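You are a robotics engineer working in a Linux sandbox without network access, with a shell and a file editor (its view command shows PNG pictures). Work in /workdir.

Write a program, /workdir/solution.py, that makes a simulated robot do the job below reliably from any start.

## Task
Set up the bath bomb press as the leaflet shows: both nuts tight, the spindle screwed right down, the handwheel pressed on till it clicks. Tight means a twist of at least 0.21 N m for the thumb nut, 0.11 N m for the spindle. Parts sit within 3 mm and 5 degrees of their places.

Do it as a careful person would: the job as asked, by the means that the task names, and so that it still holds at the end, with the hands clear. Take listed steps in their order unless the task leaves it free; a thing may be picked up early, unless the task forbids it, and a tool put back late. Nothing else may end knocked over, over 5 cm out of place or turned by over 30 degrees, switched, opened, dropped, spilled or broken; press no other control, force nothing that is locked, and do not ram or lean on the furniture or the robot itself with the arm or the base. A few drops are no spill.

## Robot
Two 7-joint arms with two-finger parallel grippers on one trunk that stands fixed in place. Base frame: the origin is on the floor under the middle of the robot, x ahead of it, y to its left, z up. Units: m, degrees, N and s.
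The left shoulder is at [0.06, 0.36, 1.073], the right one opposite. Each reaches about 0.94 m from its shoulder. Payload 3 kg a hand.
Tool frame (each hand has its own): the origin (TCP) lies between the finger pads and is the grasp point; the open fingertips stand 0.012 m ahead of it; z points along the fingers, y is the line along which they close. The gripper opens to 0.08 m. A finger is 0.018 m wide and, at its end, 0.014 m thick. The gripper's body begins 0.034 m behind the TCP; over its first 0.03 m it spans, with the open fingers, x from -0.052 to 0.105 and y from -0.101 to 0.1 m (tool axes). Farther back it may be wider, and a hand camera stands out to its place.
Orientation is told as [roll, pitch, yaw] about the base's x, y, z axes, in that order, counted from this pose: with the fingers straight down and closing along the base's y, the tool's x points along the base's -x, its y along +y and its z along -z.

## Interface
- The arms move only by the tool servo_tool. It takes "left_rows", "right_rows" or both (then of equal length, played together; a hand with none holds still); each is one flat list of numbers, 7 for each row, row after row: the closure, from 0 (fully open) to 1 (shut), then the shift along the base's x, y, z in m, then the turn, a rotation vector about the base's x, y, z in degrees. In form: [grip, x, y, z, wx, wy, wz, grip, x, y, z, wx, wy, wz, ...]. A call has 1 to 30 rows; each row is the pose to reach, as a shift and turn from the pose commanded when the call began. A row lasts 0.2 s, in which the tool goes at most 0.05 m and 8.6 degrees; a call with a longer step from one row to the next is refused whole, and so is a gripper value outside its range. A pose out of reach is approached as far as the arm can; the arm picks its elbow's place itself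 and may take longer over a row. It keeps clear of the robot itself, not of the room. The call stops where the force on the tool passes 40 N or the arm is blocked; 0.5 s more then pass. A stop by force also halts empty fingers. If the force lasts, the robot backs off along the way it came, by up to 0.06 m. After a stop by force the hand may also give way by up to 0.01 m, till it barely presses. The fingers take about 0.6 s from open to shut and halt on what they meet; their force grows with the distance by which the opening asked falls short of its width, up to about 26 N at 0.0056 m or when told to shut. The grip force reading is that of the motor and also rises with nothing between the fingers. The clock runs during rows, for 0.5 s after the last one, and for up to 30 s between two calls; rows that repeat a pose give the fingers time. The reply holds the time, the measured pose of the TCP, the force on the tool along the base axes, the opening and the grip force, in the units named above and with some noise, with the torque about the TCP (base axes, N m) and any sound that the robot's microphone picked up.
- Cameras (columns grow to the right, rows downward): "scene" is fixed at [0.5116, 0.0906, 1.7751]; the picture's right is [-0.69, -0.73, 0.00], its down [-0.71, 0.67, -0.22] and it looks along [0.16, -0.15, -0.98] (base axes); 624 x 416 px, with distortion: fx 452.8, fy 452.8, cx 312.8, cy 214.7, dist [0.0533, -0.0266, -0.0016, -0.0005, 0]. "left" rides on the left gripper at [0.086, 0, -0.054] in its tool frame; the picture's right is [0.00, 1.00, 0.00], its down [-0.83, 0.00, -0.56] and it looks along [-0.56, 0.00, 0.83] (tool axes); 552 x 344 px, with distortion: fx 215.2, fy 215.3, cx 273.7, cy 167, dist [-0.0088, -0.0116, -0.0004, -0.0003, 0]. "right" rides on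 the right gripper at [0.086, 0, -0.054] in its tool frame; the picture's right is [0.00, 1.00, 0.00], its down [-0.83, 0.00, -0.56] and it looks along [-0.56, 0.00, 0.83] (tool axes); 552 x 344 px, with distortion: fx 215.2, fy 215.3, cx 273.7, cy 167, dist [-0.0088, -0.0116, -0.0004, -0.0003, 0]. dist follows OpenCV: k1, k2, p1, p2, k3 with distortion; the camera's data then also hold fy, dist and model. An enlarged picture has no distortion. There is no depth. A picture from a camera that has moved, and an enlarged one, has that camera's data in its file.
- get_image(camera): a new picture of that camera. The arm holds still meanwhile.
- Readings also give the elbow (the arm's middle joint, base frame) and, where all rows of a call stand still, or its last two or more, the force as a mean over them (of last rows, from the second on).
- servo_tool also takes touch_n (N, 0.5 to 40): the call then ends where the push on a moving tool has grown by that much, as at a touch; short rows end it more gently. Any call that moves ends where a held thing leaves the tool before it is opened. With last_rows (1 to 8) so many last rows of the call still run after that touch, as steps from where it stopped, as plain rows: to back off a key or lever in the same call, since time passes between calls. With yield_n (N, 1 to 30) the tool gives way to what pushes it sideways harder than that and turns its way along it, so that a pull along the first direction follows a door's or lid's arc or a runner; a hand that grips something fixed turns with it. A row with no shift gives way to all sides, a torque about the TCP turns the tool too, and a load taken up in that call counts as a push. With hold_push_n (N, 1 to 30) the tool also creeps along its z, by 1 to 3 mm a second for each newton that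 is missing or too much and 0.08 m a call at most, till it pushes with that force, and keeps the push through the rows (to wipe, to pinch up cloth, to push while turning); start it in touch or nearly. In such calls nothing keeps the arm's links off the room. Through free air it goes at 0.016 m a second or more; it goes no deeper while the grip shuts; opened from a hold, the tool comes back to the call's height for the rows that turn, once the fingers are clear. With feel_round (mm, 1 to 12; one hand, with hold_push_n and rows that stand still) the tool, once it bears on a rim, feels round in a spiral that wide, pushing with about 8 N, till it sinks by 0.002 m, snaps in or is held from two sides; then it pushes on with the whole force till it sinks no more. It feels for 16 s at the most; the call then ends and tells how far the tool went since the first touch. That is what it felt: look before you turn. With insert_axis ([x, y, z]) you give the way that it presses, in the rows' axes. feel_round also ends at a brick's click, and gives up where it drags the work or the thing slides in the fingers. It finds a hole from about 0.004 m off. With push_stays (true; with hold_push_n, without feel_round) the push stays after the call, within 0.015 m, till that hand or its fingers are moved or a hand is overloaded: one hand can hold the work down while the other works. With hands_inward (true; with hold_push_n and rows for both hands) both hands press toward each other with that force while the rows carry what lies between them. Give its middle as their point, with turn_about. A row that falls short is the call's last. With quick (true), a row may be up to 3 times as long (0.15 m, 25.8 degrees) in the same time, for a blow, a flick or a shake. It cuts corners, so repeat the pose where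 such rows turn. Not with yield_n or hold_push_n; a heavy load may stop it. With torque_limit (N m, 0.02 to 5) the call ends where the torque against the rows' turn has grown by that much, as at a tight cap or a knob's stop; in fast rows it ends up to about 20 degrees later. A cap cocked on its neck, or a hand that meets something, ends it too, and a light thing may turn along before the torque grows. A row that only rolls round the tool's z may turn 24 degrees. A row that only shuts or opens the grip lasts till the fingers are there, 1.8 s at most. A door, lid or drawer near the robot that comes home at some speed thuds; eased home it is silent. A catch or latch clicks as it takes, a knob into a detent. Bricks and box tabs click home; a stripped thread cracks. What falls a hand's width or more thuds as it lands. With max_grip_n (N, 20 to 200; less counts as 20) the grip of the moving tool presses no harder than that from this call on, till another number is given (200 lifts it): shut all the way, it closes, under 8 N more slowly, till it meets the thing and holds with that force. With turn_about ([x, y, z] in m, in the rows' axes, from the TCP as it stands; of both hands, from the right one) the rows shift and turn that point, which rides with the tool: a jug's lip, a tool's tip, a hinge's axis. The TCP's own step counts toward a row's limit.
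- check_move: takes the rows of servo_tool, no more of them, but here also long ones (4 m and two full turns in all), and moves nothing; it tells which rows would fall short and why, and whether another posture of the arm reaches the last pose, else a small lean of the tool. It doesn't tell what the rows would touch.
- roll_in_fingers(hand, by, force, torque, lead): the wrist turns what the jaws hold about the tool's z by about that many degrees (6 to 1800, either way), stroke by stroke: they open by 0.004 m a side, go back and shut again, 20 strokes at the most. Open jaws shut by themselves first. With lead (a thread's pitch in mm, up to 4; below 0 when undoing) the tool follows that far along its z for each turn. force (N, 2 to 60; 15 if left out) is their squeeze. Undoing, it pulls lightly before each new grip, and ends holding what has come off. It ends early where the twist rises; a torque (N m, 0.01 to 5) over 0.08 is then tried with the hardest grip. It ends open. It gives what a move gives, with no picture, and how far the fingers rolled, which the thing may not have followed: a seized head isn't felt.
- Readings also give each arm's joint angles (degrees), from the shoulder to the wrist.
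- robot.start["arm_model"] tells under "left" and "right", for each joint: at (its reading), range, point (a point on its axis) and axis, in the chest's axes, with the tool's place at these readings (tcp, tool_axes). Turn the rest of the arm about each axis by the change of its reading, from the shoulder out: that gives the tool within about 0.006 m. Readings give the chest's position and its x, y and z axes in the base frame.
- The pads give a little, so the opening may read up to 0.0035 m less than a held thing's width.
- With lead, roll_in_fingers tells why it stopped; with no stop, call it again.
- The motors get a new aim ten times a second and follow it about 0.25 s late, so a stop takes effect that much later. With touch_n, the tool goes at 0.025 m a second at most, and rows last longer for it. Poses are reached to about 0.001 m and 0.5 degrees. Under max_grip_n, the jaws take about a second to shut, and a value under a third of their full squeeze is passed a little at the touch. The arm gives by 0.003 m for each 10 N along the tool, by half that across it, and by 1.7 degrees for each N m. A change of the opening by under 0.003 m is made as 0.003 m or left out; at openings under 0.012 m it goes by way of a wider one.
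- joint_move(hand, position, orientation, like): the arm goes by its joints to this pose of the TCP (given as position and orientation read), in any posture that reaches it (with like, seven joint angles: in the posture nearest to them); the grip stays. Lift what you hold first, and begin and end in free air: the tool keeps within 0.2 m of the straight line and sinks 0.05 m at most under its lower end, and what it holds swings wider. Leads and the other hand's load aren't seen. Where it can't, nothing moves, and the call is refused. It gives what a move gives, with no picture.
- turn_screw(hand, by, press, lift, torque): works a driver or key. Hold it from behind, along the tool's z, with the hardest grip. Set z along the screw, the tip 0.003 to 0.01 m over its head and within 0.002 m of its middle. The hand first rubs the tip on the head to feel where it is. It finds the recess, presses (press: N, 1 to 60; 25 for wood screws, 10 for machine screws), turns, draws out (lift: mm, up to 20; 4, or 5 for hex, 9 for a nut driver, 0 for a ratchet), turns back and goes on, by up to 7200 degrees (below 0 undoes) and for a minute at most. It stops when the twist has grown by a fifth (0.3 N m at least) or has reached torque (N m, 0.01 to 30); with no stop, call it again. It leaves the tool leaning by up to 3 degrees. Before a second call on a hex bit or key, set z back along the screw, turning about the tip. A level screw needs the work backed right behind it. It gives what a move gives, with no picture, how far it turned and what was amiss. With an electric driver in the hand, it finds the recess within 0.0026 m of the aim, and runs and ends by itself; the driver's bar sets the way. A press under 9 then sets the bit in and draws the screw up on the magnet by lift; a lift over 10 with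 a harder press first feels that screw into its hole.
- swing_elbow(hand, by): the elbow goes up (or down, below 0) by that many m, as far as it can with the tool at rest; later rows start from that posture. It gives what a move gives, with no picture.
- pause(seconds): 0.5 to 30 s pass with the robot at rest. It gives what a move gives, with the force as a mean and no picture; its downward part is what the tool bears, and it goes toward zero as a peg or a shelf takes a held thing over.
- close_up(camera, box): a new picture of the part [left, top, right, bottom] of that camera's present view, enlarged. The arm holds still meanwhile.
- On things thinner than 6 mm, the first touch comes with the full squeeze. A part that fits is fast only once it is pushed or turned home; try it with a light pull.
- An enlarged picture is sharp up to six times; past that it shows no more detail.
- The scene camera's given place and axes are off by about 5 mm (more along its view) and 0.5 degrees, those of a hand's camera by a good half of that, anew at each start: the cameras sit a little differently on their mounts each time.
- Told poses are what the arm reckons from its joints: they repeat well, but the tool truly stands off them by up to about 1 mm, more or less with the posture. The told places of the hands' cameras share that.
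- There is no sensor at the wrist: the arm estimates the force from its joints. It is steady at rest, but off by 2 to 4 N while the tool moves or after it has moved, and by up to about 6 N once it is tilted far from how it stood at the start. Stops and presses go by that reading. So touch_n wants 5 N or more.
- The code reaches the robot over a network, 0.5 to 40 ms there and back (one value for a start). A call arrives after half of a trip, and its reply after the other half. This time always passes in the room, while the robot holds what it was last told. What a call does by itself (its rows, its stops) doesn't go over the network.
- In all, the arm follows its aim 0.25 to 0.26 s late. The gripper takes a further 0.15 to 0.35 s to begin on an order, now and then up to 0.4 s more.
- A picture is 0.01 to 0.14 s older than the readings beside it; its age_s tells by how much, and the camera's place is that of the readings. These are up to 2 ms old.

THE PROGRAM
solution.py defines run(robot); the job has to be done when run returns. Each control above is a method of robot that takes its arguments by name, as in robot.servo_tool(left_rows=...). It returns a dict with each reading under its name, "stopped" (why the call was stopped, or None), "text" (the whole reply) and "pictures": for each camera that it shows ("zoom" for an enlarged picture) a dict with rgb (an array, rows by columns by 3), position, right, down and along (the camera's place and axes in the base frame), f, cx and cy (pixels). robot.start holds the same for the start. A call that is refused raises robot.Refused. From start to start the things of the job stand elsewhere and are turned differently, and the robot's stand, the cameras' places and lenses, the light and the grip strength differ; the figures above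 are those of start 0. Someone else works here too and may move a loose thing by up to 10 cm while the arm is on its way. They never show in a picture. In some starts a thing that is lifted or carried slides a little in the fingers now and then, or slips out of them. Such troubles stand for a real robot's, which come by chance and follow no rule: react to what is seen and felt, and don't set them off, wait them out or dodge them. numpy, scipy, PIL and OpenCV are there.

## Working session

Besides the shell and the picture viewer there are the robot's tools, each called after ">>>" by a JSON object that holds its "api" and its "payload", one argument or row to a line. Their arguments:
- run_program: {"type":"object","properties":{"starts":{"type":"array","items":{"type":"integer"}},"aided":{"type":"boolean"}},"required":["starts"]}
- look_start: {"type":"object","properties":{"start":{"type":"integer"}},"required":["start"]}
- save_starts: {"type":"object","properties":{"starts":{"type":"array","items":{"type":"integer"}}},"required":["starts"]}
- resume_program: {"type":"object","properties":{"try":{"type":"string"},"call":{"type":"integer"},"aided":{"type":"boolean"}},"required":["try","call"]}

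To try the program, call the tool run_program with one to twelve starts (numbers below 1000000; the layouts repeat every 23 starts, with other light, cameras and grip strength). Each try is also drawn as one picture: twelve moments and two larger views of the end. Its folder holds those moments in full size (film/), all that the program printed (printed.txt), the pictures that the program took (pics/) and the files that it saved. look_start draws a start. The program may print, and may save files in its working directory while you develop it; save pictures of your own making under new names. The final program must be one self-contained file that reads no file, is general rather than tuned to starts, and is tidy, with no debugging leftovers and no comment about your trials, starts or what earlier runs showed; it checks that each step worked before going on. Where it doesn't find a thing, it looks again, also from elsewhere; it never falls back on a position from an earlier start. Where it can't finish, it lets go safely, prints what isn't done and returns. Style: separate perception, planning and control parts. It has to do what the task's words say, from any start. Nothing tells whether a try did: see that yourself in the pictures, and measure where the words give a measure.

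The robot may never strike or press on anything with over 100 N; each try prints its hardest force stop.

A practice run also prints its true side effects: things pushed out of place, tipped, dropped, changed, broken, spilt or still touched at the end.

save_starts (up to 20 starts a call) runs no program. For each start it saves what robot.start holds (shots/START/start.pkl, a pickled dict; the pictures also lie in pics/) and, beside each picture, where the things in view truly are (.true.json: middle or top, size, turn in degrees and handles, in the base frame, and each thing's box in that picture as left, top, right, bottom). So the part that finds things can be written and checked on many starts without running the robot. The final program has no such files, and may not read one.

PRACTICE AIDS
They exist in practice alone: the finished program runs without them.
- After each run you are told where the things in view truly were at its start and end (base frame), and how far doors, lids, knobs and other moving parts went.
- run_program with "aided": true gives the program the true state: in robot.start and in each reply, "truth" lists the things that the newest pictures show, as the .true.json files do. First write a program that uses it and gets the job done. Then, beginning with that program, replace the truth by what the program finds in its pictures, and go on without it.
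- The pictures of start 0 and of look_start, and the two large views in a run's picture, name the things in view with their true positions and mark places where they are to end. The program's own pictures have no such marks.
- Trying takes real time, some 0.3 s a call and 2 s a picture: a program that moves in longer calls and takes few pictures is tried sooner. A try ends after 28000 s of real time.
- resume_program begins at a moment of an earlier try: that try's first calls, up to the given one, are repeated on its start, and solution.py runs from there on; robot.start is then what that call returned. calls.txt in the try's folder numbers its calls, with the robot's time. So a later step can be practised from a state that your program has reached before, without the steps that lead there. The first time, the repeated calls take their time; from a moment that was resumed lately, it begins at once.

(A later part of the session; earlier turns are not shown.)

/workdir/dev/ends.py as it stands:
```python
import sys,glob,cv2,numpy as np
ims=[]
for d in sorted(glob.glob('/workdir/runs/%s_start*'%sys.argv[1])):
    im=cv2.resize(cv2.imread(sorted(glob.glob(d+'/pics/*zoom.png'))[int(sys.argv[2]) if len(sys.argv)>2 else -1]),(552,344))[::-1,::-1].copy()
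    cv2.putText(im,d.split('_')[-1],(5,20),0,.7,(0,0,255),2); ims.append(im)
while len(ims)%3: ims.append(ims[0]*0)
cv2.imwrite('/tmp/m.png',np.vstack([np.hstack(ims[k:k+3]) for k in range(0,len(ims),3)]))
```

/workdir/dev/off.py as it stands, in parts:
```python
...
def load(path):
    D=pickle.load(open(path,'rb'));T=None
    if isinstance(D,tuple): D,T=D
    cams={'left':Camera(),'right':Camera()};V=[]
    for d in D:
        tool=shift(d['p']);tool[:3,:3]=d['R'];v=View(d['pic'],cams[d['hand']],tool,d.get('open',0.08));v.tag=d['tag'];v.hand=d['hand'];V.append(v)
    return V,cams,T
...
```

>>> {"api": "run_program", "payload": {
  "starts": [95,96,97,98,99,101,102,103,104,105,112,146]
}}

```text
start 95: the program ran to its end; ended at 1450 s after 551 calls; force stops 0; side effects: none; picture: runs/065_start95/film.png
truly, at the start (base frame, m): press stand middle [0.794, -0.083, 0.822], turned -97.0 degrees; pink mold cup middle [0.668, 0.08, 0.756], turned -132.0 degrees; mold sleeve middle [0.76, 0.216, 0.779], turned 150.0 degrees; purple plunger middle [0.881, 0.125, 0.787], turned -90.0 degrees; crossbar middle [0.802, -0.394, 0.768], turned -100.0 degrees; thumb nut middle [0.712, -0.308, 0.757], turned -120.0 degrees; thumb nut middle [0.688, -0.393, 0.757], turned -33.0 degrees; spindle middle [0.942, -0.38, 0.755], turned 39.0 degrees; black handwheel middle [0.852, -0.492, 0.763], turned -57.0 degrees; parts board middle [0.802, -0.394, 0.765], turned -100.0 degrees
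truly, at the end (base frame, m): press stand middle [0.717, -0.068, 0.822], turned -98.0 degrees; pink mold cup middle [0.717, -0.068, 0.77], turned -160.0 degrees; mold sleeve middle [0.718, -0.069, 0.789], turned 119.0 degrees; purple plunger middle [0.718, -0.069, 0.823], turned -141.0 degrees; crossbar middle [0.718, -0.067, 0.883], turned -98.0 degrees; thumb nut middle [0.727, 0.004, 0.894], turned -110.0 degrees; thumb nut middle [0.707, -0.139, 0.894], turned -50.0 degrees; spindle middle [0.718, -0.067, 0.892], turned -116.0 degrees; black handwheel middle [0.718, -0.067, 0.926], turned -24.0 degrees
The press is set up.

start 96: the program ran to its end; ended at 1328 s after 501 calls; force stops 0; side effects: none; picture: runs/065_start96/film.png
truly, at the start (base frame, m): press stand middle [0.784, -0.021, 0.822], turned 60.0 degrees; pink mold cup middle [0.645, 0.326, 0.766], turned 113.0 degrees; mold sleeve middle [0.753, 0.375, 0.779], turned -126.0 degrees; purple plunger middle [0.823, 0.179, 0.787], turned -38.0 degrees; crossbar middle [0.758, -0.275, 0.768], turned -90.0 degrees; thumb nut middle [0.631, -0.222, 0.753], turned -34.0 degrees; thumb nut middle [0.602, -0.296, 0.747], turned -167.0 degrees; spindle middle [0.866, -0.207, 0.764], turned -128.0 degrees; black handwheel middle [0.838, -0.33, 0.763], turned -90.0 degrees; parts board middle [0.755, 0.269, 0.745], turned -93.0 degrees
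truly, at the end (base frame, m): press stand middle [0.686, -0.036, 0.822], turned 57.0 degrees; pink mold cup middle [0.685, -0.037, 0.77], turned 54.0 degrees; mold sleeve middle [0.685, -0.037, 0.789], turned 169.0 degrees; purple plunger middle [0.684, -0.036, 0.823], turned -99.0 degrees; crossbar middle [0.687, -0.036, 0.883], turned -122.0 degrees; thumb nut middle [0.647, -0.097, 0.894], turned 96.0 degrees; thumb nut middle [0.725, 0.024, 0.894], turned 101.0 degrees; spindle middle [0.687, -0.036, 0.892], turned -95.0 degrees; black handwheel middle [0.687, -0.036, 0.926], turned -56.0 degrees
The press is set up.

start 97: the program ran to its end; ended at 1482 s after 589 calls; force stops 1, the hardest at 40 N; side effects: none; picture: runs/065_start97/film.png
truly, at the start (base frame, m): press stand middle [0.751, 0.046, 0.822], turned -109.0 degrees; pink mold cup middle [0.622, 0.234, 0.762], turned 12.0 degrees; mold sleeve middle [0.77, 0.468, 0.774], turned -158.0 degrees; purple plunger middle [0.802, 0.132, 0.766], turned 163.0 degrees; crossbar middle [0.753, -0.216, 0.768], turned -86.0 degrees; thumb nut middle [0.629, -0.153, 0.757], turned 0.0 degrees; thumb nut middle [0.69, -0.266, 0.757], turned -19.0 degrees; spindle middle [0.805, -0.222, 0.764], turned 21.0 degrees; black handwheel middle [0.849, -0.294, 0.763], turned 55.0 degrees; parts board middle [0.753, -0.216, 0.765], turned -86.0 degrees; parts board middle [0.758, 0.325, 0.745], turned -90.0 degrees
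truly, at the end (base frame, m): press stand middle [0.658, 0.02, 0.822], turned -112.0 degrees; pink mold cup middle [0.658, 0.021, 0.77], turned 26.0 degrees; mold sleeve middle [0.659, 0.021, 0.789], turned -153.0 degrees; purple plunger middle [0.659, 0.022, 0.823], turned -95.0 degrees; crossbar middle [0.658, 0.02, 0.883], turned -112.0 degrees; thumb nut middle [0.685, 0.087, 0.894], turned -5.0 degrees; thumb nut middle [0.631, -0.046, 0.894], turned -29.0 degrees; spindle middle [0.658, 0.02, 0.892], turned -76.0 degrees; black handwheel middle [0.658, 0.02, 0.926], turned 91.0 degrees
Trouble: the thumb nut has been moved.
The press is set up.

start 98: the program ran to its end; ended at 1346 s after 490 calls; force stops 0; side effects: none; picture: runs/065_start98/film.png
truly, at the start (base frame, m): press stand middle [0.755, -0.008, 0.822], turned -116.0 degrees; pink mold cup middle [0.619, 0.223, 0.761], turned 17.0 degrees; mold sleeve middle [0.725, 0.377, 0.779], turned -120.0 degrees; purple plunger middle [0.815, 0.174, 0.787], turned -139.0 degrees; crossbar middle [0.758, -0.283, 0.768], turned -95.0 degrees; thumb nut middle [0.669, -0.218, 0.757], turned 71.0 degrees; thumb nut middle [0.695, -0.303, 0.757], turned 72.0 degrees; spindle middle [0.852, -0.275, 0.764], turned -23.0 degrees; black handwheel middle [0.851, -0.4, 0.763], turned 108.0 degrees; parts board middle [0.762, 0.284, 0.745], turned -88.0 degrees; parts board middle [0.758, -0.283, 0.765], turned -95.0 degrees
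truly, at the end (base frame, m): press stand middle [0.69, -0.028, 0.822], turned -115.0 degrees; pink mold cup middle [0.69, -0.029, 0.77], turned -124.0 degrees; mold sleeve middle [0.691, -0.029, 0.789], turned -176.0 degrees; purple plunger middle [0.691, -0.029, 0.823], turned 165.0 degrees; crossbar middle [0.691, -0.028, 0.883], turned -115.0 degrees; thumb nut middle [0.72, 0.037, 0.894], turned 49.0 degrees; thumb nut middle [0.66, -0.094, 0.894], turned 88.0 degrees; spindle middle [0.691, -0.028, 0.892], turned -146.0 degrees; black handwheel middle [0.691, -0.028, 0.926], turned 155.0 degrees
Trouble: the cup slipped out of the fingers.
The press is set up.

start 99: the program ran to its end; ended at 1479 s after 597 calls; force stops 2, the hardest at 40 N; side effects: none; picture: runs/065_start99/film.png
truly, at the start (base frame, m): press stand middle [0.694, 0.052, 0.822], turned -3.0 degrees; pink mold cup middle [0.594, 0.303, 0.756], turned -31.0 degrees; mold sleeve middle [0.804, 0.439, 0.779], turned 156.0 degrees; purple plunger middle [0.817, 0.244, 0.787], turned 165.0 degrees; crossbar middle [0.756, -0.237, 0.768], turned -93.0 degrees; thumb nut middle [0.629, -0.156, 0.75], turned -144.0 degrees; thumb nut middle [0.679, -0.273, 0.757], turned -93.0 degrees; spindle middle [0.882, -0.184, 0.756], turned -13.0 degrees; black handwheel middle [0.819, -0.338, 0.763], turned 86.0 degrees; parts board middle [0.751, 0.358, 0.745], turned -94.0 degrees; parts board middle [0.756, -0.237, 0.765], turned -93.0 degrees
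truly, at the end (base frame, m): press stand middle [0.673, -0.003, 0.822], turned -2.0 degrees; pink mold cup middle [0.673, -0.003, 0.77], turned -40.0 degrees; mold sleeve middle [0.673, -0.003, 0.789], turned 126.0 degrees; purple plunger middle [0.673, -0.003, 0.823], turned 149.0 degrees; crossbar middle [0.672, -0.003, 0.883], turned 177.0 degrees; thumb nut middle [0.601, -0.001, 0.894], turned 158.0 degrees; thumb nut middle [0.744, -0.006, 0.894], turned -124.0 degrees; spindle middle [0.672, -0.003, 0.892], turned -82.0 degrees; black handwheel middle [0.672, -0.003, 0.926], turned 110.0 degrees
Trouble: the cup slipped out of the fingers.
Trouble: the plunger slipped out of the fingers.
The press is set up.

start 101: the program ran to its end; ended at 1250 s after 467 calls; force stops 0; side effects: none; picture: runs/065_start101/film.png
truly, at the start (base frame, m): press stand middle [0.719, -0.001, 0.822], turned -64.0 degrees; pink mold cup middle [0.643, 0.24, 0.766], turned 81.0 degrees; mold sleeve middle [0.688, 0.426, 0.769], turned -8.0 degrees; purple plunger middle [0.872, 0.156, 0.782], turned -22.0 degrees; crossbar middle [0.76, -0.279, 0.768], turned -94.0 degrees; thumb nut middle [0.71, -0.189, 0.757], turned 46.0 degrees; thumb nut middle [0.704, -0.268, 0.757], turned -84.0 degrees; spindle middle [0.812, -0.228, 0.764], turned -117.0 degrees; black handwheel middle [0.837, -0.339, 0.763], turned -94.0 degrees; parts board middle [0.755, 0.276, 0.745], turned -87.0 degrees; parts board middle [0.76, -0.279, 0.765], turned -94.0 degrees
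truly, at the end (base frame, m): press stand middle [0.719, -0.001, 0.822], turned -64.0 degrees; pink mold cup middle [0.719, -0.001, 0.77], turned 84.0 degrees; mold sleeve middle [0.72, -0.001, 0.789], turned -18.0 degrees; purple plunger middle [0.72, -0.001, 0.823], turned 55.0 degrees; crossbar middle [0.719, -0.001, 0.883], turned -64.0 degrees; thumb nut middle [0.751, -0.065, 0.894], turned 21.0 degrees; thumb nut middle [0.687, 0.064, 0.894], turned -71.0 degrees; spindle middle [0.719, -0.001, 0.892], turned 91.0 degrees; black handwheel middle [0.719, -0.001, 0.926], turned -64.0 degrees
The press is set up.

start 102: the program ran to its end; ended at 1349 s after 505 calls; force stops 0; side effects: none; picture: runs/065_start102/film.png
truly, at the start (base frame, m): press stand middle [0.789, -0.104, 0.822], turned 92.0 degrees; pink mold cup middle [0.784, 0.125, 0.766], turned 125.0 degrees; mold sleeve middle [0.774, 0.327, 0.775], turned 57.0 degrees; purple plunger middle [0.866, 0.11, 0.787], turned 67.0 degrees; crossbar middle [0.808, -0.375, 0.768], turned -90.0 degrees; thumb nut middle [0.741, -0.398, 0.757], turned -110.0 degrees; thumb nut middle [0.654, -0.42, 0.747], turned 11.0 degrees; spindle middle [0.86, -0.352, 0.764], turned 2.0 degrees; black handwheel middle [0.906, -0.428, 0.763], turned 31.0 degrees; parts board middle [0.808, -0.375, 0.765], turned -90.0 degrees; parts board middle [0.802, 0.187, 0.745], turned -98.0 degrees
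truly, at the end (base frame, m): press stand middle [0.72, -0.059, 0.822], turned 95.0 degrees; pink mold cup middle [0.72, -0.059, 0.77], turned -147.0 degrees; mold sleeve middle [0.721, -0.059, 0.789], turned 101.0 degrees; purple plunger middle [0.721, -0.058, 0.823], turned 30.0 degrees; crossbar middle [0.72, -0.059, 0.883], turned -85.0 degrees; thumb nut middle [0.727, -0.131, 0.894], turned -103.0 degrees; thumb nut middle [0.713, 0.012, 0.894], turned 9.0 degrees; spindle middle [0.72, -0.059, 0.892], turned 159.0 degrees; black handwheel middle [0.72, -0.059, 0.926], turned 49.0 degrees
Trouble: the cup has been moved.
The press is set up.

start 103: the program ran to its end; ended at 1638 s after 664 calls; force stops 0; side effects: none; picture: runs/065_start103/film.png
truly, at the start (base frame, m): press stand middle [0.746, -0.008, 0.822], turned -52.0 degrees; pink mold cup middle [0.741, 0.219, 0.766], turned -40.0 degrees; mold sleeve middle [0.852, 0.393, 0.779], turned 79.0 degrees; purple plunger middle [0.896, 0.167, 0.782], turned -59.0 degrees; crossbar middle [0.758, -0.275, 0.768], turned -90.0 degrees; thumb nut middle [0.625, -0.199, 0.749], turned -28.0 degrees; thumb nut middle [0.608, -0.308, 0.747], turned 91.0 degrees; spindle middle [0.885, -0.245, 0.755], turned -50.0 degrees; black handwheel middle [0.827, -0.367, 0.763], turned 145.0 degrees; parts board middle [0.783, 0.283, 0.745], turned -93.0 degrees; parts board middle [0.758, -0.275, 0.765], turned -90.0 degrees
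truly, at the end (base frame, m): press stand middle [0.724, -0.013, 0.822], turned -52.0 degrees; pink mold cup middle [0.724, -0.014, 0.77], turned -44.0 degrees; mold sleeve middle [0.724, -0.014, 0.789], turned -3.0 degrees; purple plunger middle [0.723, -0.015, 0.823], turned 5.0 degrees; crossbar middle [0.724, -0.013, 0.883], turned -52.0 degrees; thumb nut middle [0.769, -0.07, 0.894], turned 149.0 degrees; thumb nut middle [0.68, 0.044, 0.894], turned 166.0 degrees; spindle middle [0.724, -0.013, 0.892], turned 42.0 degrees; black handwheel middle [0.724, -0.013, 0.926], turned 173.0 degrees
Trouble: the cup slipped out of the fingers.
Trouble: the cup slipped out of the fingers.
Trouble: the thumb nut slipped out of the fingers.
The press is set up.

start 104: the program ran to its end; ended at 1462 s after 592 calls; force stops 0; side effects: none; picture: runs/065_start104/film.png
truly, at the start (base frame, m): press stand middle [0.745, 0.036, 0.822], turned -151.0 degrees; pink mold cup middle [0.666, 0.246, 0.766], turned -156.0 degrees; mold sleeve middle [0.786, 0.344, 0.779], turned -2.0 degrees; purple plunger middle [0.818, 0.242, 0.787], turned -78.0 degrees; crossbar middle [0.761, -0.229, 0.768], turned -89.0 degrees; thumb nut middle [0.697, -0.153, 0.757], turned -29.0 degrees; thumb nut middle [0.612, -0.257, 0.747], turned -113.0 degrees; spindle middle [0.9, -0.141, 0.754], turned 35.0 degrees; black handwheel middle [0.839, -0.341, 0.763], turned 79.0 degrees; parts board middle [0.761, -0.229, 0.765], turned -89.0 degrees; parts board middle [0.763, 0.318, 0.745], turned -100.0 degrees; teal washcloth middle [0.955, -0.43, 0.763], its own corners [[0.95, -0.439, 0.743], [1.063, -0.452, 0.745], [1.004, -0.483, 0.776], [0.826, -0.457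, 0.743]], 26% lying open
truly, at the end (base frame, m): press stand middle [0.67, -0.02, 0.822], turned -152.0 degrees; pink mold cup middle [0.669, -0.02, 0.77], turned -138.0 degrees; mold sleeve middle [0.669, -0.02, 0.789], turned 11.0 degrees; purple plunger middle [0.669, -0.019, 0.823], turned -63.0 degrees; crossbar middle [0.67, -0.019, 0.883], turned -153.0 degrees; thumb nut middle [0.606, -0.053, 0.894], turned -78.0 degrees; thumb nut middle [0.733, 0.014, 0.894], turned -107.0 degrees; spindle middle [0.67, -0.019, 0.892], turned 61.0 degrees; black handwheel middle [0.67, -0.019, 0.926], turned 103.0 degrees
The press is set up.

start 105: the program ran to its end; ended at 1311 s after 483 calls; force stops 0; side effects: none; picture: runs/065_start105/film.png
truly, at the start (base frame, m): press stand middle [0.709, -0.013, 0.822], turned 140.0 degrees; pink mold cup middle [0.643, 0.194, 0.766], turned 127.0 degrees; mold sleeve middle [0.707, 0.317, 0.779], turned -91.0 degrees; purple plunger middle [0.809, 0.234, 0.787], turned -90.0 degrees; crossbar middle [0.758, -0.275, 0.768], turned -90.0 degrees; thumb nut middle [0.67, -0.197, 0.757], turned 64.0 degrees; thumb nut middle [0.616, -0.281, 0.747], turned -4.0 degrees; spindle middle [0.91, -0.252, 0.753], turned -94.0 degrees; black handwheel middle [0.835, -0.347, 0.763], turned -110.0 degrees; parts board middle [0.744, 0.284, 0.745], turned -90.0 degrees; parts board middle [0.758, -0.275, 0.765], turned -90.0 degrees
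truly, at the end (base frame, m): press stand middle [0.709, -0.014, 0.822], turned 140.0 degrees; pink mold cup middle [0.709, -0.014, 0.77], turned 106.0 degrees; mold sleeve middle [0.709, -0.014, 0.789], turned -147.0 degrees; purple plunger middle [0.709, -0.014, 0.823], turned -139.0 degrees; crossbar middle [0.708, -0.013, 0.883], turned 141.0 degrees; thumb nut middle [0.764, -0.06, 0.894], turned 56.0 degrees; thumb nut middle [0.653, 0.032, 0.894], turned 21.0 degrees; spindle middle [0.708, -0.013, 0.892], turned 143.0 degrees; black handwheel middle [0.708, -0.013, 0.926], turned -84.0 degrees
The press is set up.

start 112: the program ran to its end; ended at 1660 s after 698 calls; force stops 0; side effects: none; picture: runs/065_start112/film.png
truly, at the start (base frame, m): press stand middle [0.771, 0.132, 0.822], turned 165.0 degrees; pink mold cup middle [0.596, 0.352, 0.756], turned 42.0 degrees; mold sleeve middle [0.766, 0.394, 0.779], turned 164.0 degrees; purple plunger middle [0.872, 0.258, 0.782], turned -177.0 degrees; crossbar middle [0.755, -0.161, 0.768], turned -94.0 degrees; thumb nut middle [0.625, -0.121, 0.749], turned -27.0 degrees; thumb nut middle [0.702, -0.197, 0.757], turned -31.0 degrees; spindle middle [0.883, -0.131, 0.755], turned 6.0 degrees; black handwheel middle [0.816, -0.301, 0.758], turned -15.0 degrees; parts board middle [0.747, 0.37, 0.745], turned -90.0 degrees; parts board middle [0.755, -0.161, 0.765], turned -94.0 degrees
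truly, at the end (base frame, m): press stand middle [0.668, 0.046, 0.822], turned 165.0 degrees; pink mold cup middle [0.669, 0.046, 0.77], turned 19.0 degrees; mold sleeve middle [0.669, 0.046, 0.789], turned 132.0 degrees; purple plunger middle [0.67, 0.047, 0.823], turned -3.0 degrees; crossbar middle [0.667, 0.047, 0.883], turned 165.0 degrees; thumb nut middle [0.598, 0.065, 0.894], turned -89.0 degrees; thumb nut middle [0.737, 0.028, 0.894], turned 7.0 degrees; spindle middle [0.667, 0.047, 0.892], turned -80.0 degrees; black handwheel middle [0.667, 0.047, 0.926], turned 16.0 degrees; door middle [0.05, -0.572, 0.999], turned to 0.0 degrees (shut 0.0, open 100.0)
truly, parts that move: door turns from 0 (shut) to 100 (open) degrees: 0 at the start, 0 to 0 on the way, 0 at the end
The press is set up.

start 146: the program ran to its end; ended at 1345 s after 552 calls; force stops 0; side effects: none; picture: runs/065_start146/film.png
truly, at the start (base frame, m): press stand middle [0.748, 0.088, 0.822], turned 176.0 degrees; pink mold cup middle [0.631, 0.272, 0.766], turned 51.0 degrees; mold sleeve middle [0.829, 0.452, 0.779], turned 129.0 degrees; purple plunger middle [0.88, 0.274, 0.782], turned -162.0 degrees; crossbar middle [0.767, -0.189, 0.768], turned -73.0 degrees; thumb nut middle [0.627, -0.223, 0.747], turned -111.0 degrees; thumb nut middle [0.706, -0.222, 0.757], turned 50.0 degrees; spindle middle [0.844, -0.16, 0.764], turned 128.0 degrees; black handwheel middle [0.855, -0.25, 0.763], turned -99.0 degrees; parts board middle [0.74, 0.374, 0.745], turned -87.0 degrees; parts board middle [0.767, -0.189, 0.765], turned -73.0 degrees
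truly, at the end (base frame, m): press stand middle [0.67, 0.009, 0.822], turned 173.0 degrees; pink mold cup middle [0.671, 0.009, 0.77], turned 34.0 degrees; mold sleeve middle [0.671, 0.009, 0.789], turned 95.0 degrees; purple plunger middle [0.672, 0.01, 0.823], turned 134.0 degrees; crossbar middle [0.671, 0.009, 0.883], turned 173.0 degrees; thumb nut middle [0.599, 0.017, 0.894], turned -115.0 degrees; thumb nut middle [0.742, 0.001, 0.894], turned 60.0 degrees; spindle middle [0.671, 0.009, 0.892], turned -19.0 degrees; black handwheel middle [0.671, 0.009, 0.926], turned -58.0 degrees; door middle [0.05, -0.572, 0.999], turned to 0.0 degrees (shut 0.0, open 100.0)
truly, parts that move: door turns from 0 (shut) to 100 (open) degrees: 0 at the start, 0 to 0 on the way, 0 at the end
The press is set up.
```

```bash
cd /workdir && python3 dev/ends.py 065; ls runs/065_start95; grep -n "roll_in" runs/065_start95/calls.txt | head -30 | cut -c1-330; tail -3 runs/065_start95/calls.txt | cut -c1-300; cmp solution.py versions/final_065.py && echo same
```

```text
calls.txt
film
film.png
pics
printed.txt
solution.py
247:247 488.7 s roll_in_fingers
253:253 542.5 s roll_in_fingers
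259:259 596.8 s roll_in_fingers
265:265 611.9 s roll_in_fingers
315:315 739.7 s roll_in_fingers
321:321 794.6 s roll_in_fingers
327:327 850.6 s roll_in_fingers
332:332 867.3 s roll_in_fingers
338:338 885.5 s roll_in_fingers
448:448 1159.8 s roll_in_fingers
452:452 1212.3 s roll_in_fingers
458:458 1273.5 s roll_in_fingers
464:464 1288.6 s roll_in_fingers
549 1446.5 s joint_move
550 1446.5 s close_up
551 1449.9 s servo_tool
same
```

View /tmp/m.png

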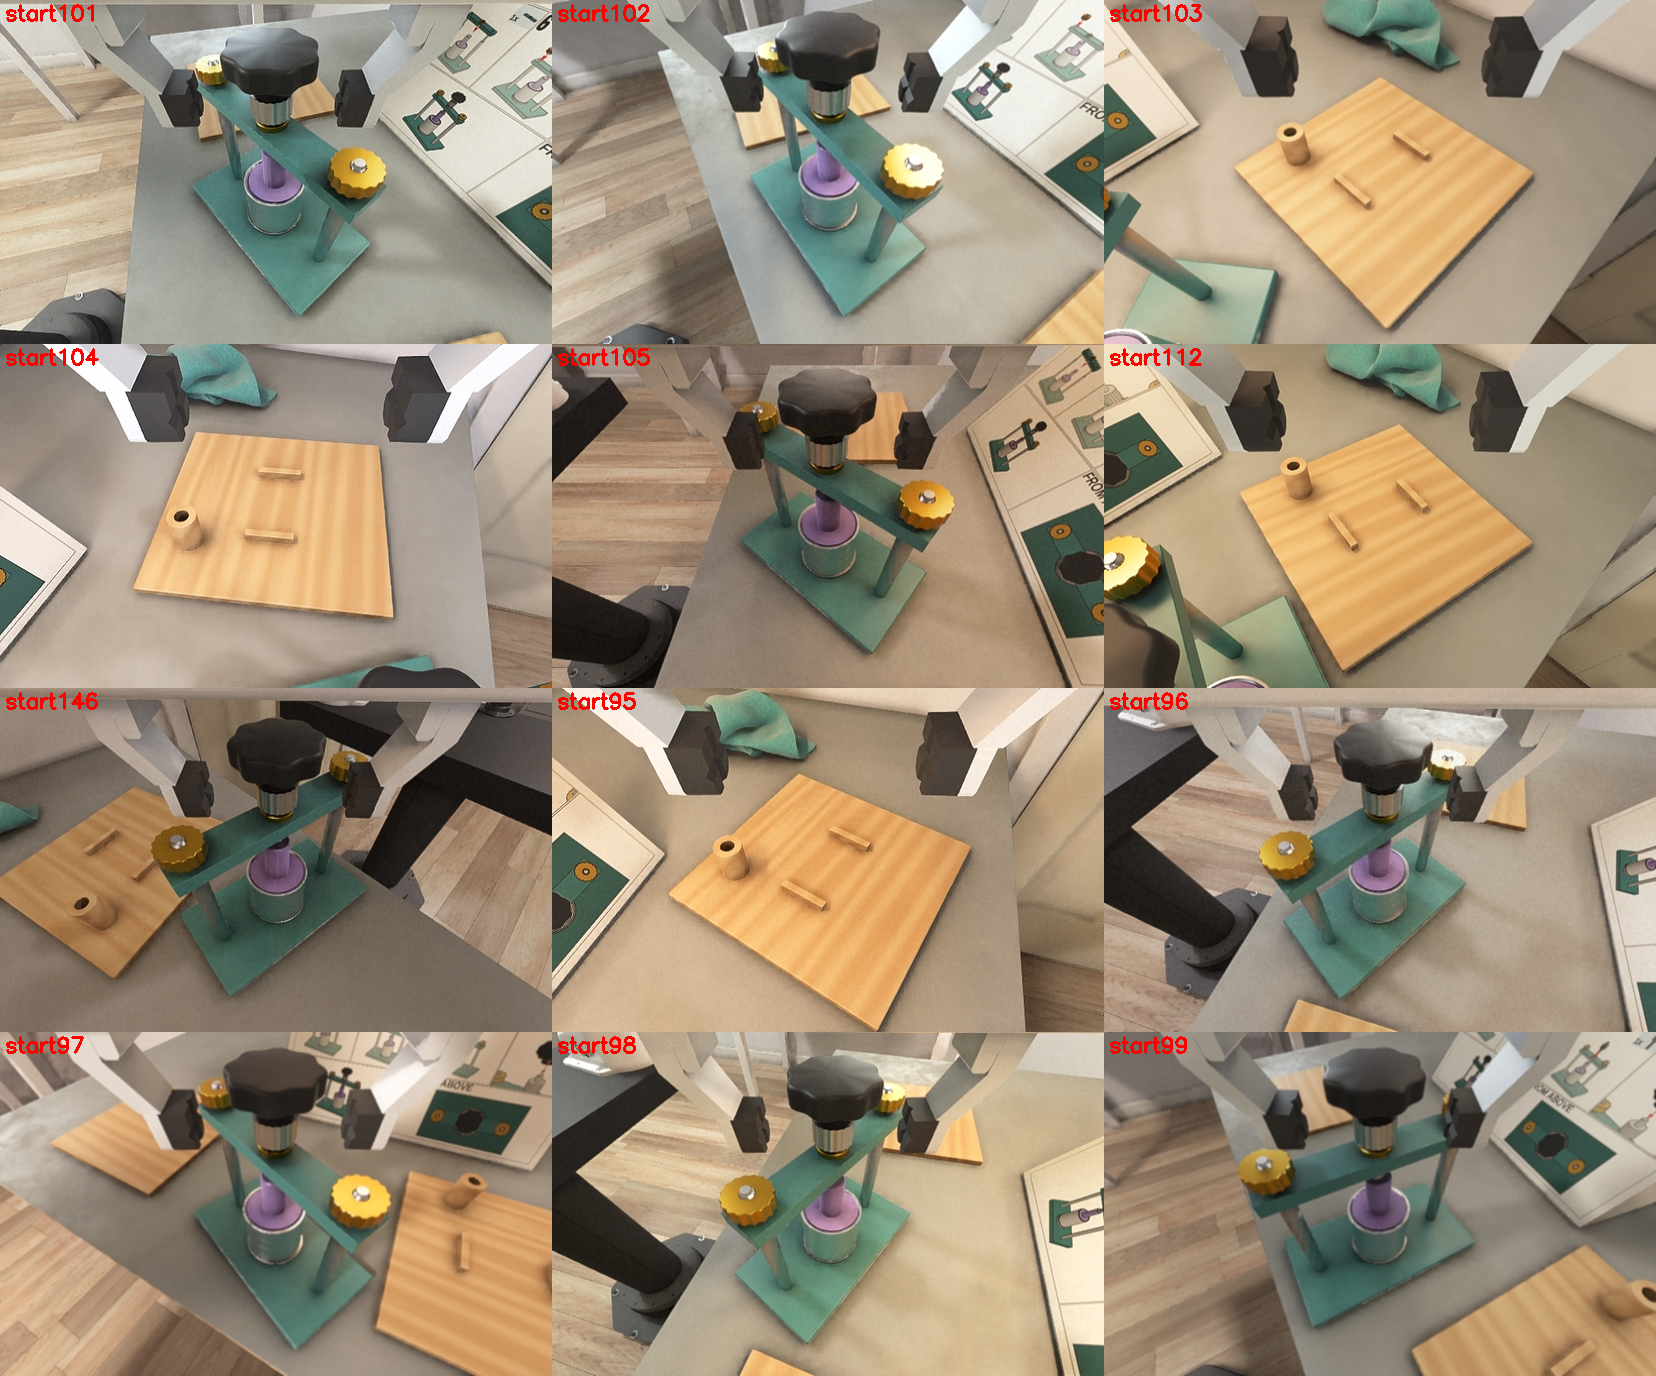

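```bash
cd /workdir && cmp solution.py versions/final_065.py && cmp solution.py runs/065_start95/solution.py && echo same; ls runs/065_start95/film; ls runs/065_start95/pics | tail -6; cat $(ls runs/065_start95/pics/*.json | tail -1); grep -n "def screw" -A22 src/p5_control.py
```

```text
same
00_0s.png
01_42s.png
02_82s.png
03_105s.png
04_167s.png
05_236s.png
06_336s.png
07_542s.png
08_851s.png
09_1005s.png
10_1273s.png
11_1450s.png
599_zoom.json
599_zoom.png
601_zoom.json
601_zoom.png
604_zoom.json
604_zoom.png
{"position": [0.744, -0.1782, 1.0291], "right": [0.9654, 0.2609, -0.0035], "down": [0.2175, -0.7975, 0.5627], "along": [0.1441, -0.544, -0.8267], "f": 324.1, "cx": 276.8, "cy": 151.8, "age_s": 0.038}146:    def screw(self, degrees, lead, torque):
147-        """Turns what is in the fingers and unwinds the wrist; tells whether the torque was met, and the turn made."""
148-        wrist, opening = self.joints[-1], self.opening
149-        reply = self.read(self.robot.roll_in_fingers(hand=self.hand, by=degrees, force=15, torque=torque, lead=lead))
150-        stopped = reply['stopped'] or ''
151-        self.closure = float(np.clip(1 - self.opening / FULL_OPENING, 0, 1))
152-        if self.opening < 0.01 or 'force passed' in stopped:
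153-            self.set_opening(opening)
154-            raise Trouble('the fingers lost their hold while turning')
155-        self.sweep(self.tool @ about(Z, SIDES[self.hand] * spaced(0, self.joints[-1] - wrist, 8)))
156-        return 'torque' in stopped, abs(reply.get('fingers rolled') or 0)
157-
158-    def look(self, point=None, radius=1.0):
159-        """An enlarged picture of the room round a point, or of all that the camera sees."""
160-        size = np.array(self.lens.rgb.shape[1::-1], float)
161-        self.lens.told = self.tool @ self.mount
162-        middle, half = size / 2, size / 2 - 1
163-        if point is not None:
164-            middle = self.lens.project(point)[0]
165-            half = half * np.clip(radius * self.lens.scale(point) / half[1], 0.18, 1)
166-        middle = np.clip(middle, half, size - half)
167-        box = [int(value) for value in (*(middle - half), *(middle + half))]
168-        picture = self.robot.close_up(camera=self.hand, box=box)['pictures']['zoom']
```

```bash
cd /workdir && python3 - <<'E'
import glob,json,cv2,numpy as np
nuts={95:[(0.727,0.004),(0.707,-0.139)],96:[(0.647,-0.097),(0.725,0.024)],97:[(0.685,0.087),(0.631,-0.046)],98:[(0.72,0.037),(0.66,-0.094)],
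99:[(0.601,-0.001),(0.744,-0.006)],101:[(0.751,-0.065),(0.687,0.064)],102:[(0.727,-0.131),(0.713,0.012)],103:[(0.769,-0.07),(0.68,0.044)],
104:[(0.606,-0.053),(0.733,0.014)],105:[(0.764,-0.06),(0.653,0.032)],112:[(0.598,0.065),(0.737,0.028)],146:[(0.599,0.017),(0.742,0.001)]}
tiles=[]
for s in (95,99,103,104,112):
    c=np.append(np.mean(nuts[s],0),0.85); got=[]
    for f in sorted(glob.glob(f'runs/065_start{s}/pics/*_zoom.json'))[::-1]:
        j=json.load(open(f)); d=c-np.array(j['position']); 
        if d@np.array(j['along'])/np.linalg.norm(d)>0.97:
            im=cv2.resize(cv2.imread(f[:-4]+'png'),(552,344))[::-1,::-1].copy()
            cv2.putText(im,f'{s} {f[-13:-10]}',(4,18),0,0.6,(0,0,255),2); got.append(im)
            if len(got)==3: break
    tiles.append(np.hstack(got))
cv2.imwrite('/tmp/m.png',np.vstack(tiles))
E
```

```text
(no output)
```

View /tmp/m.png

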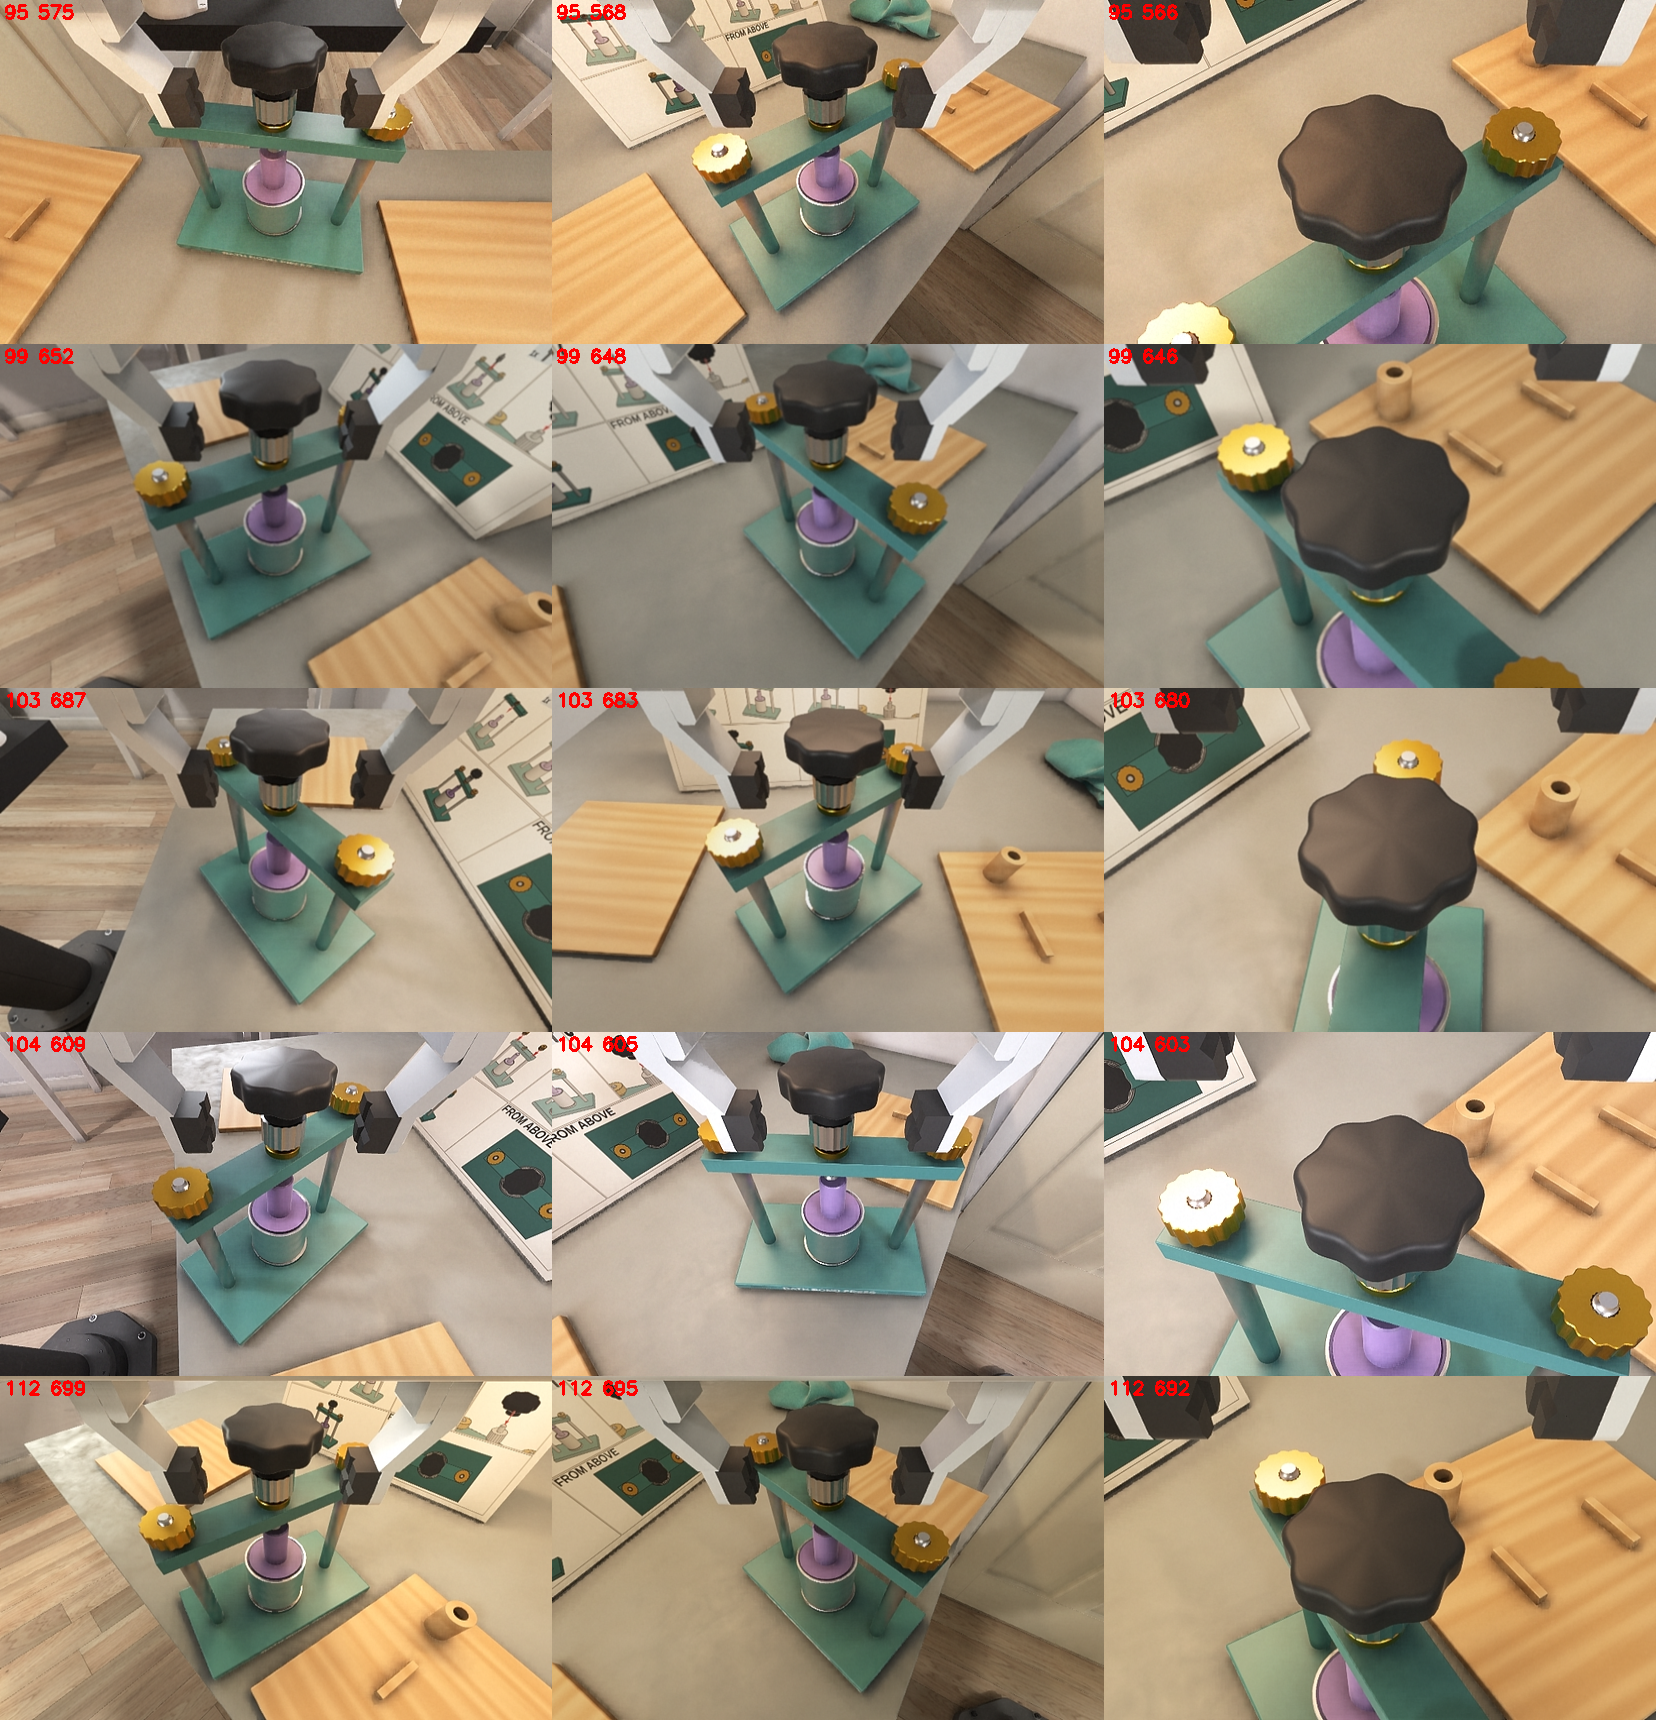

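View /workdir/runs/065_start103/film.png

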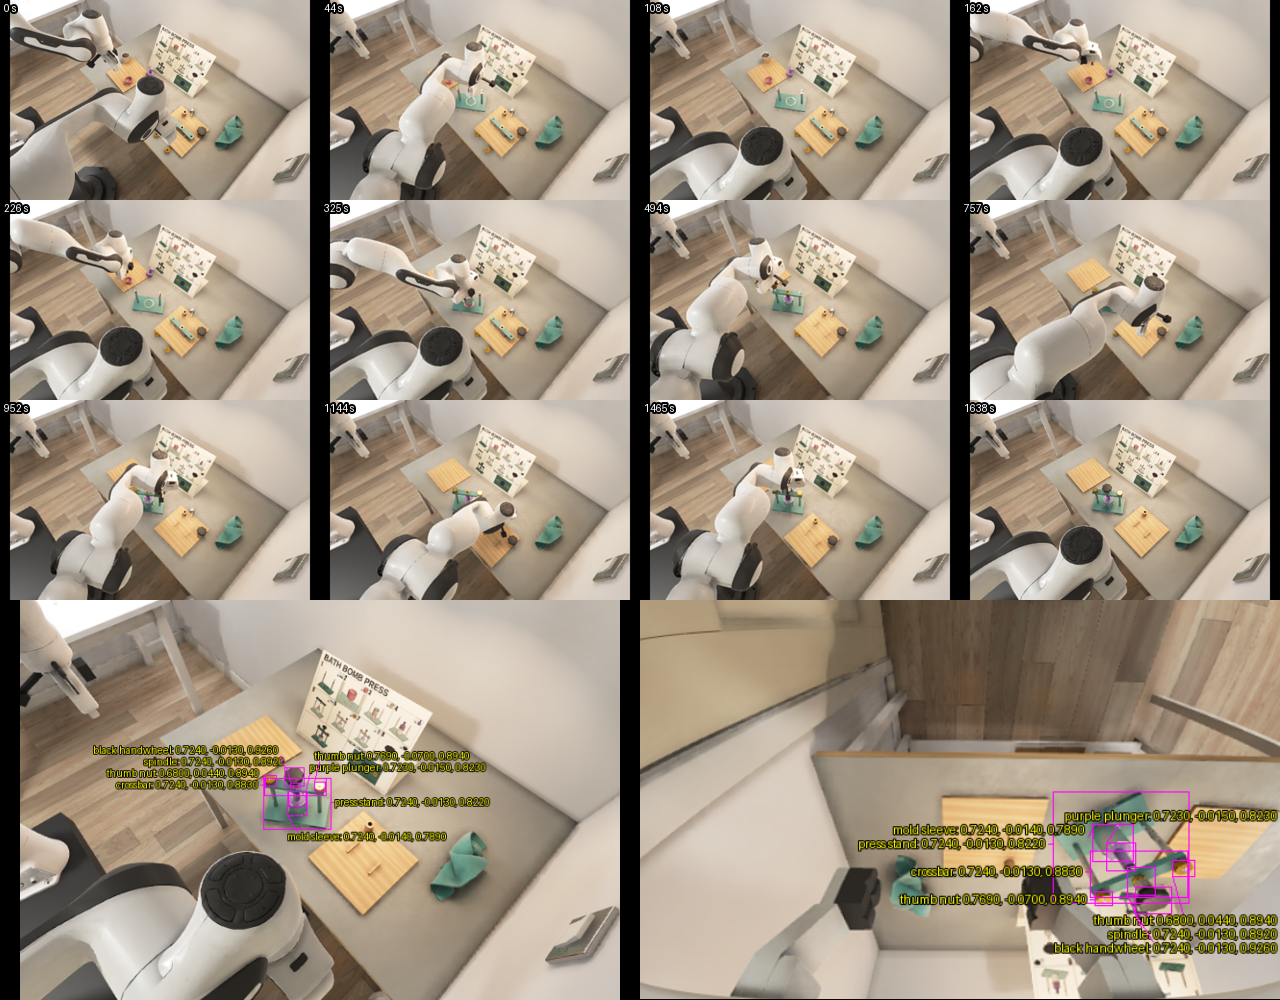

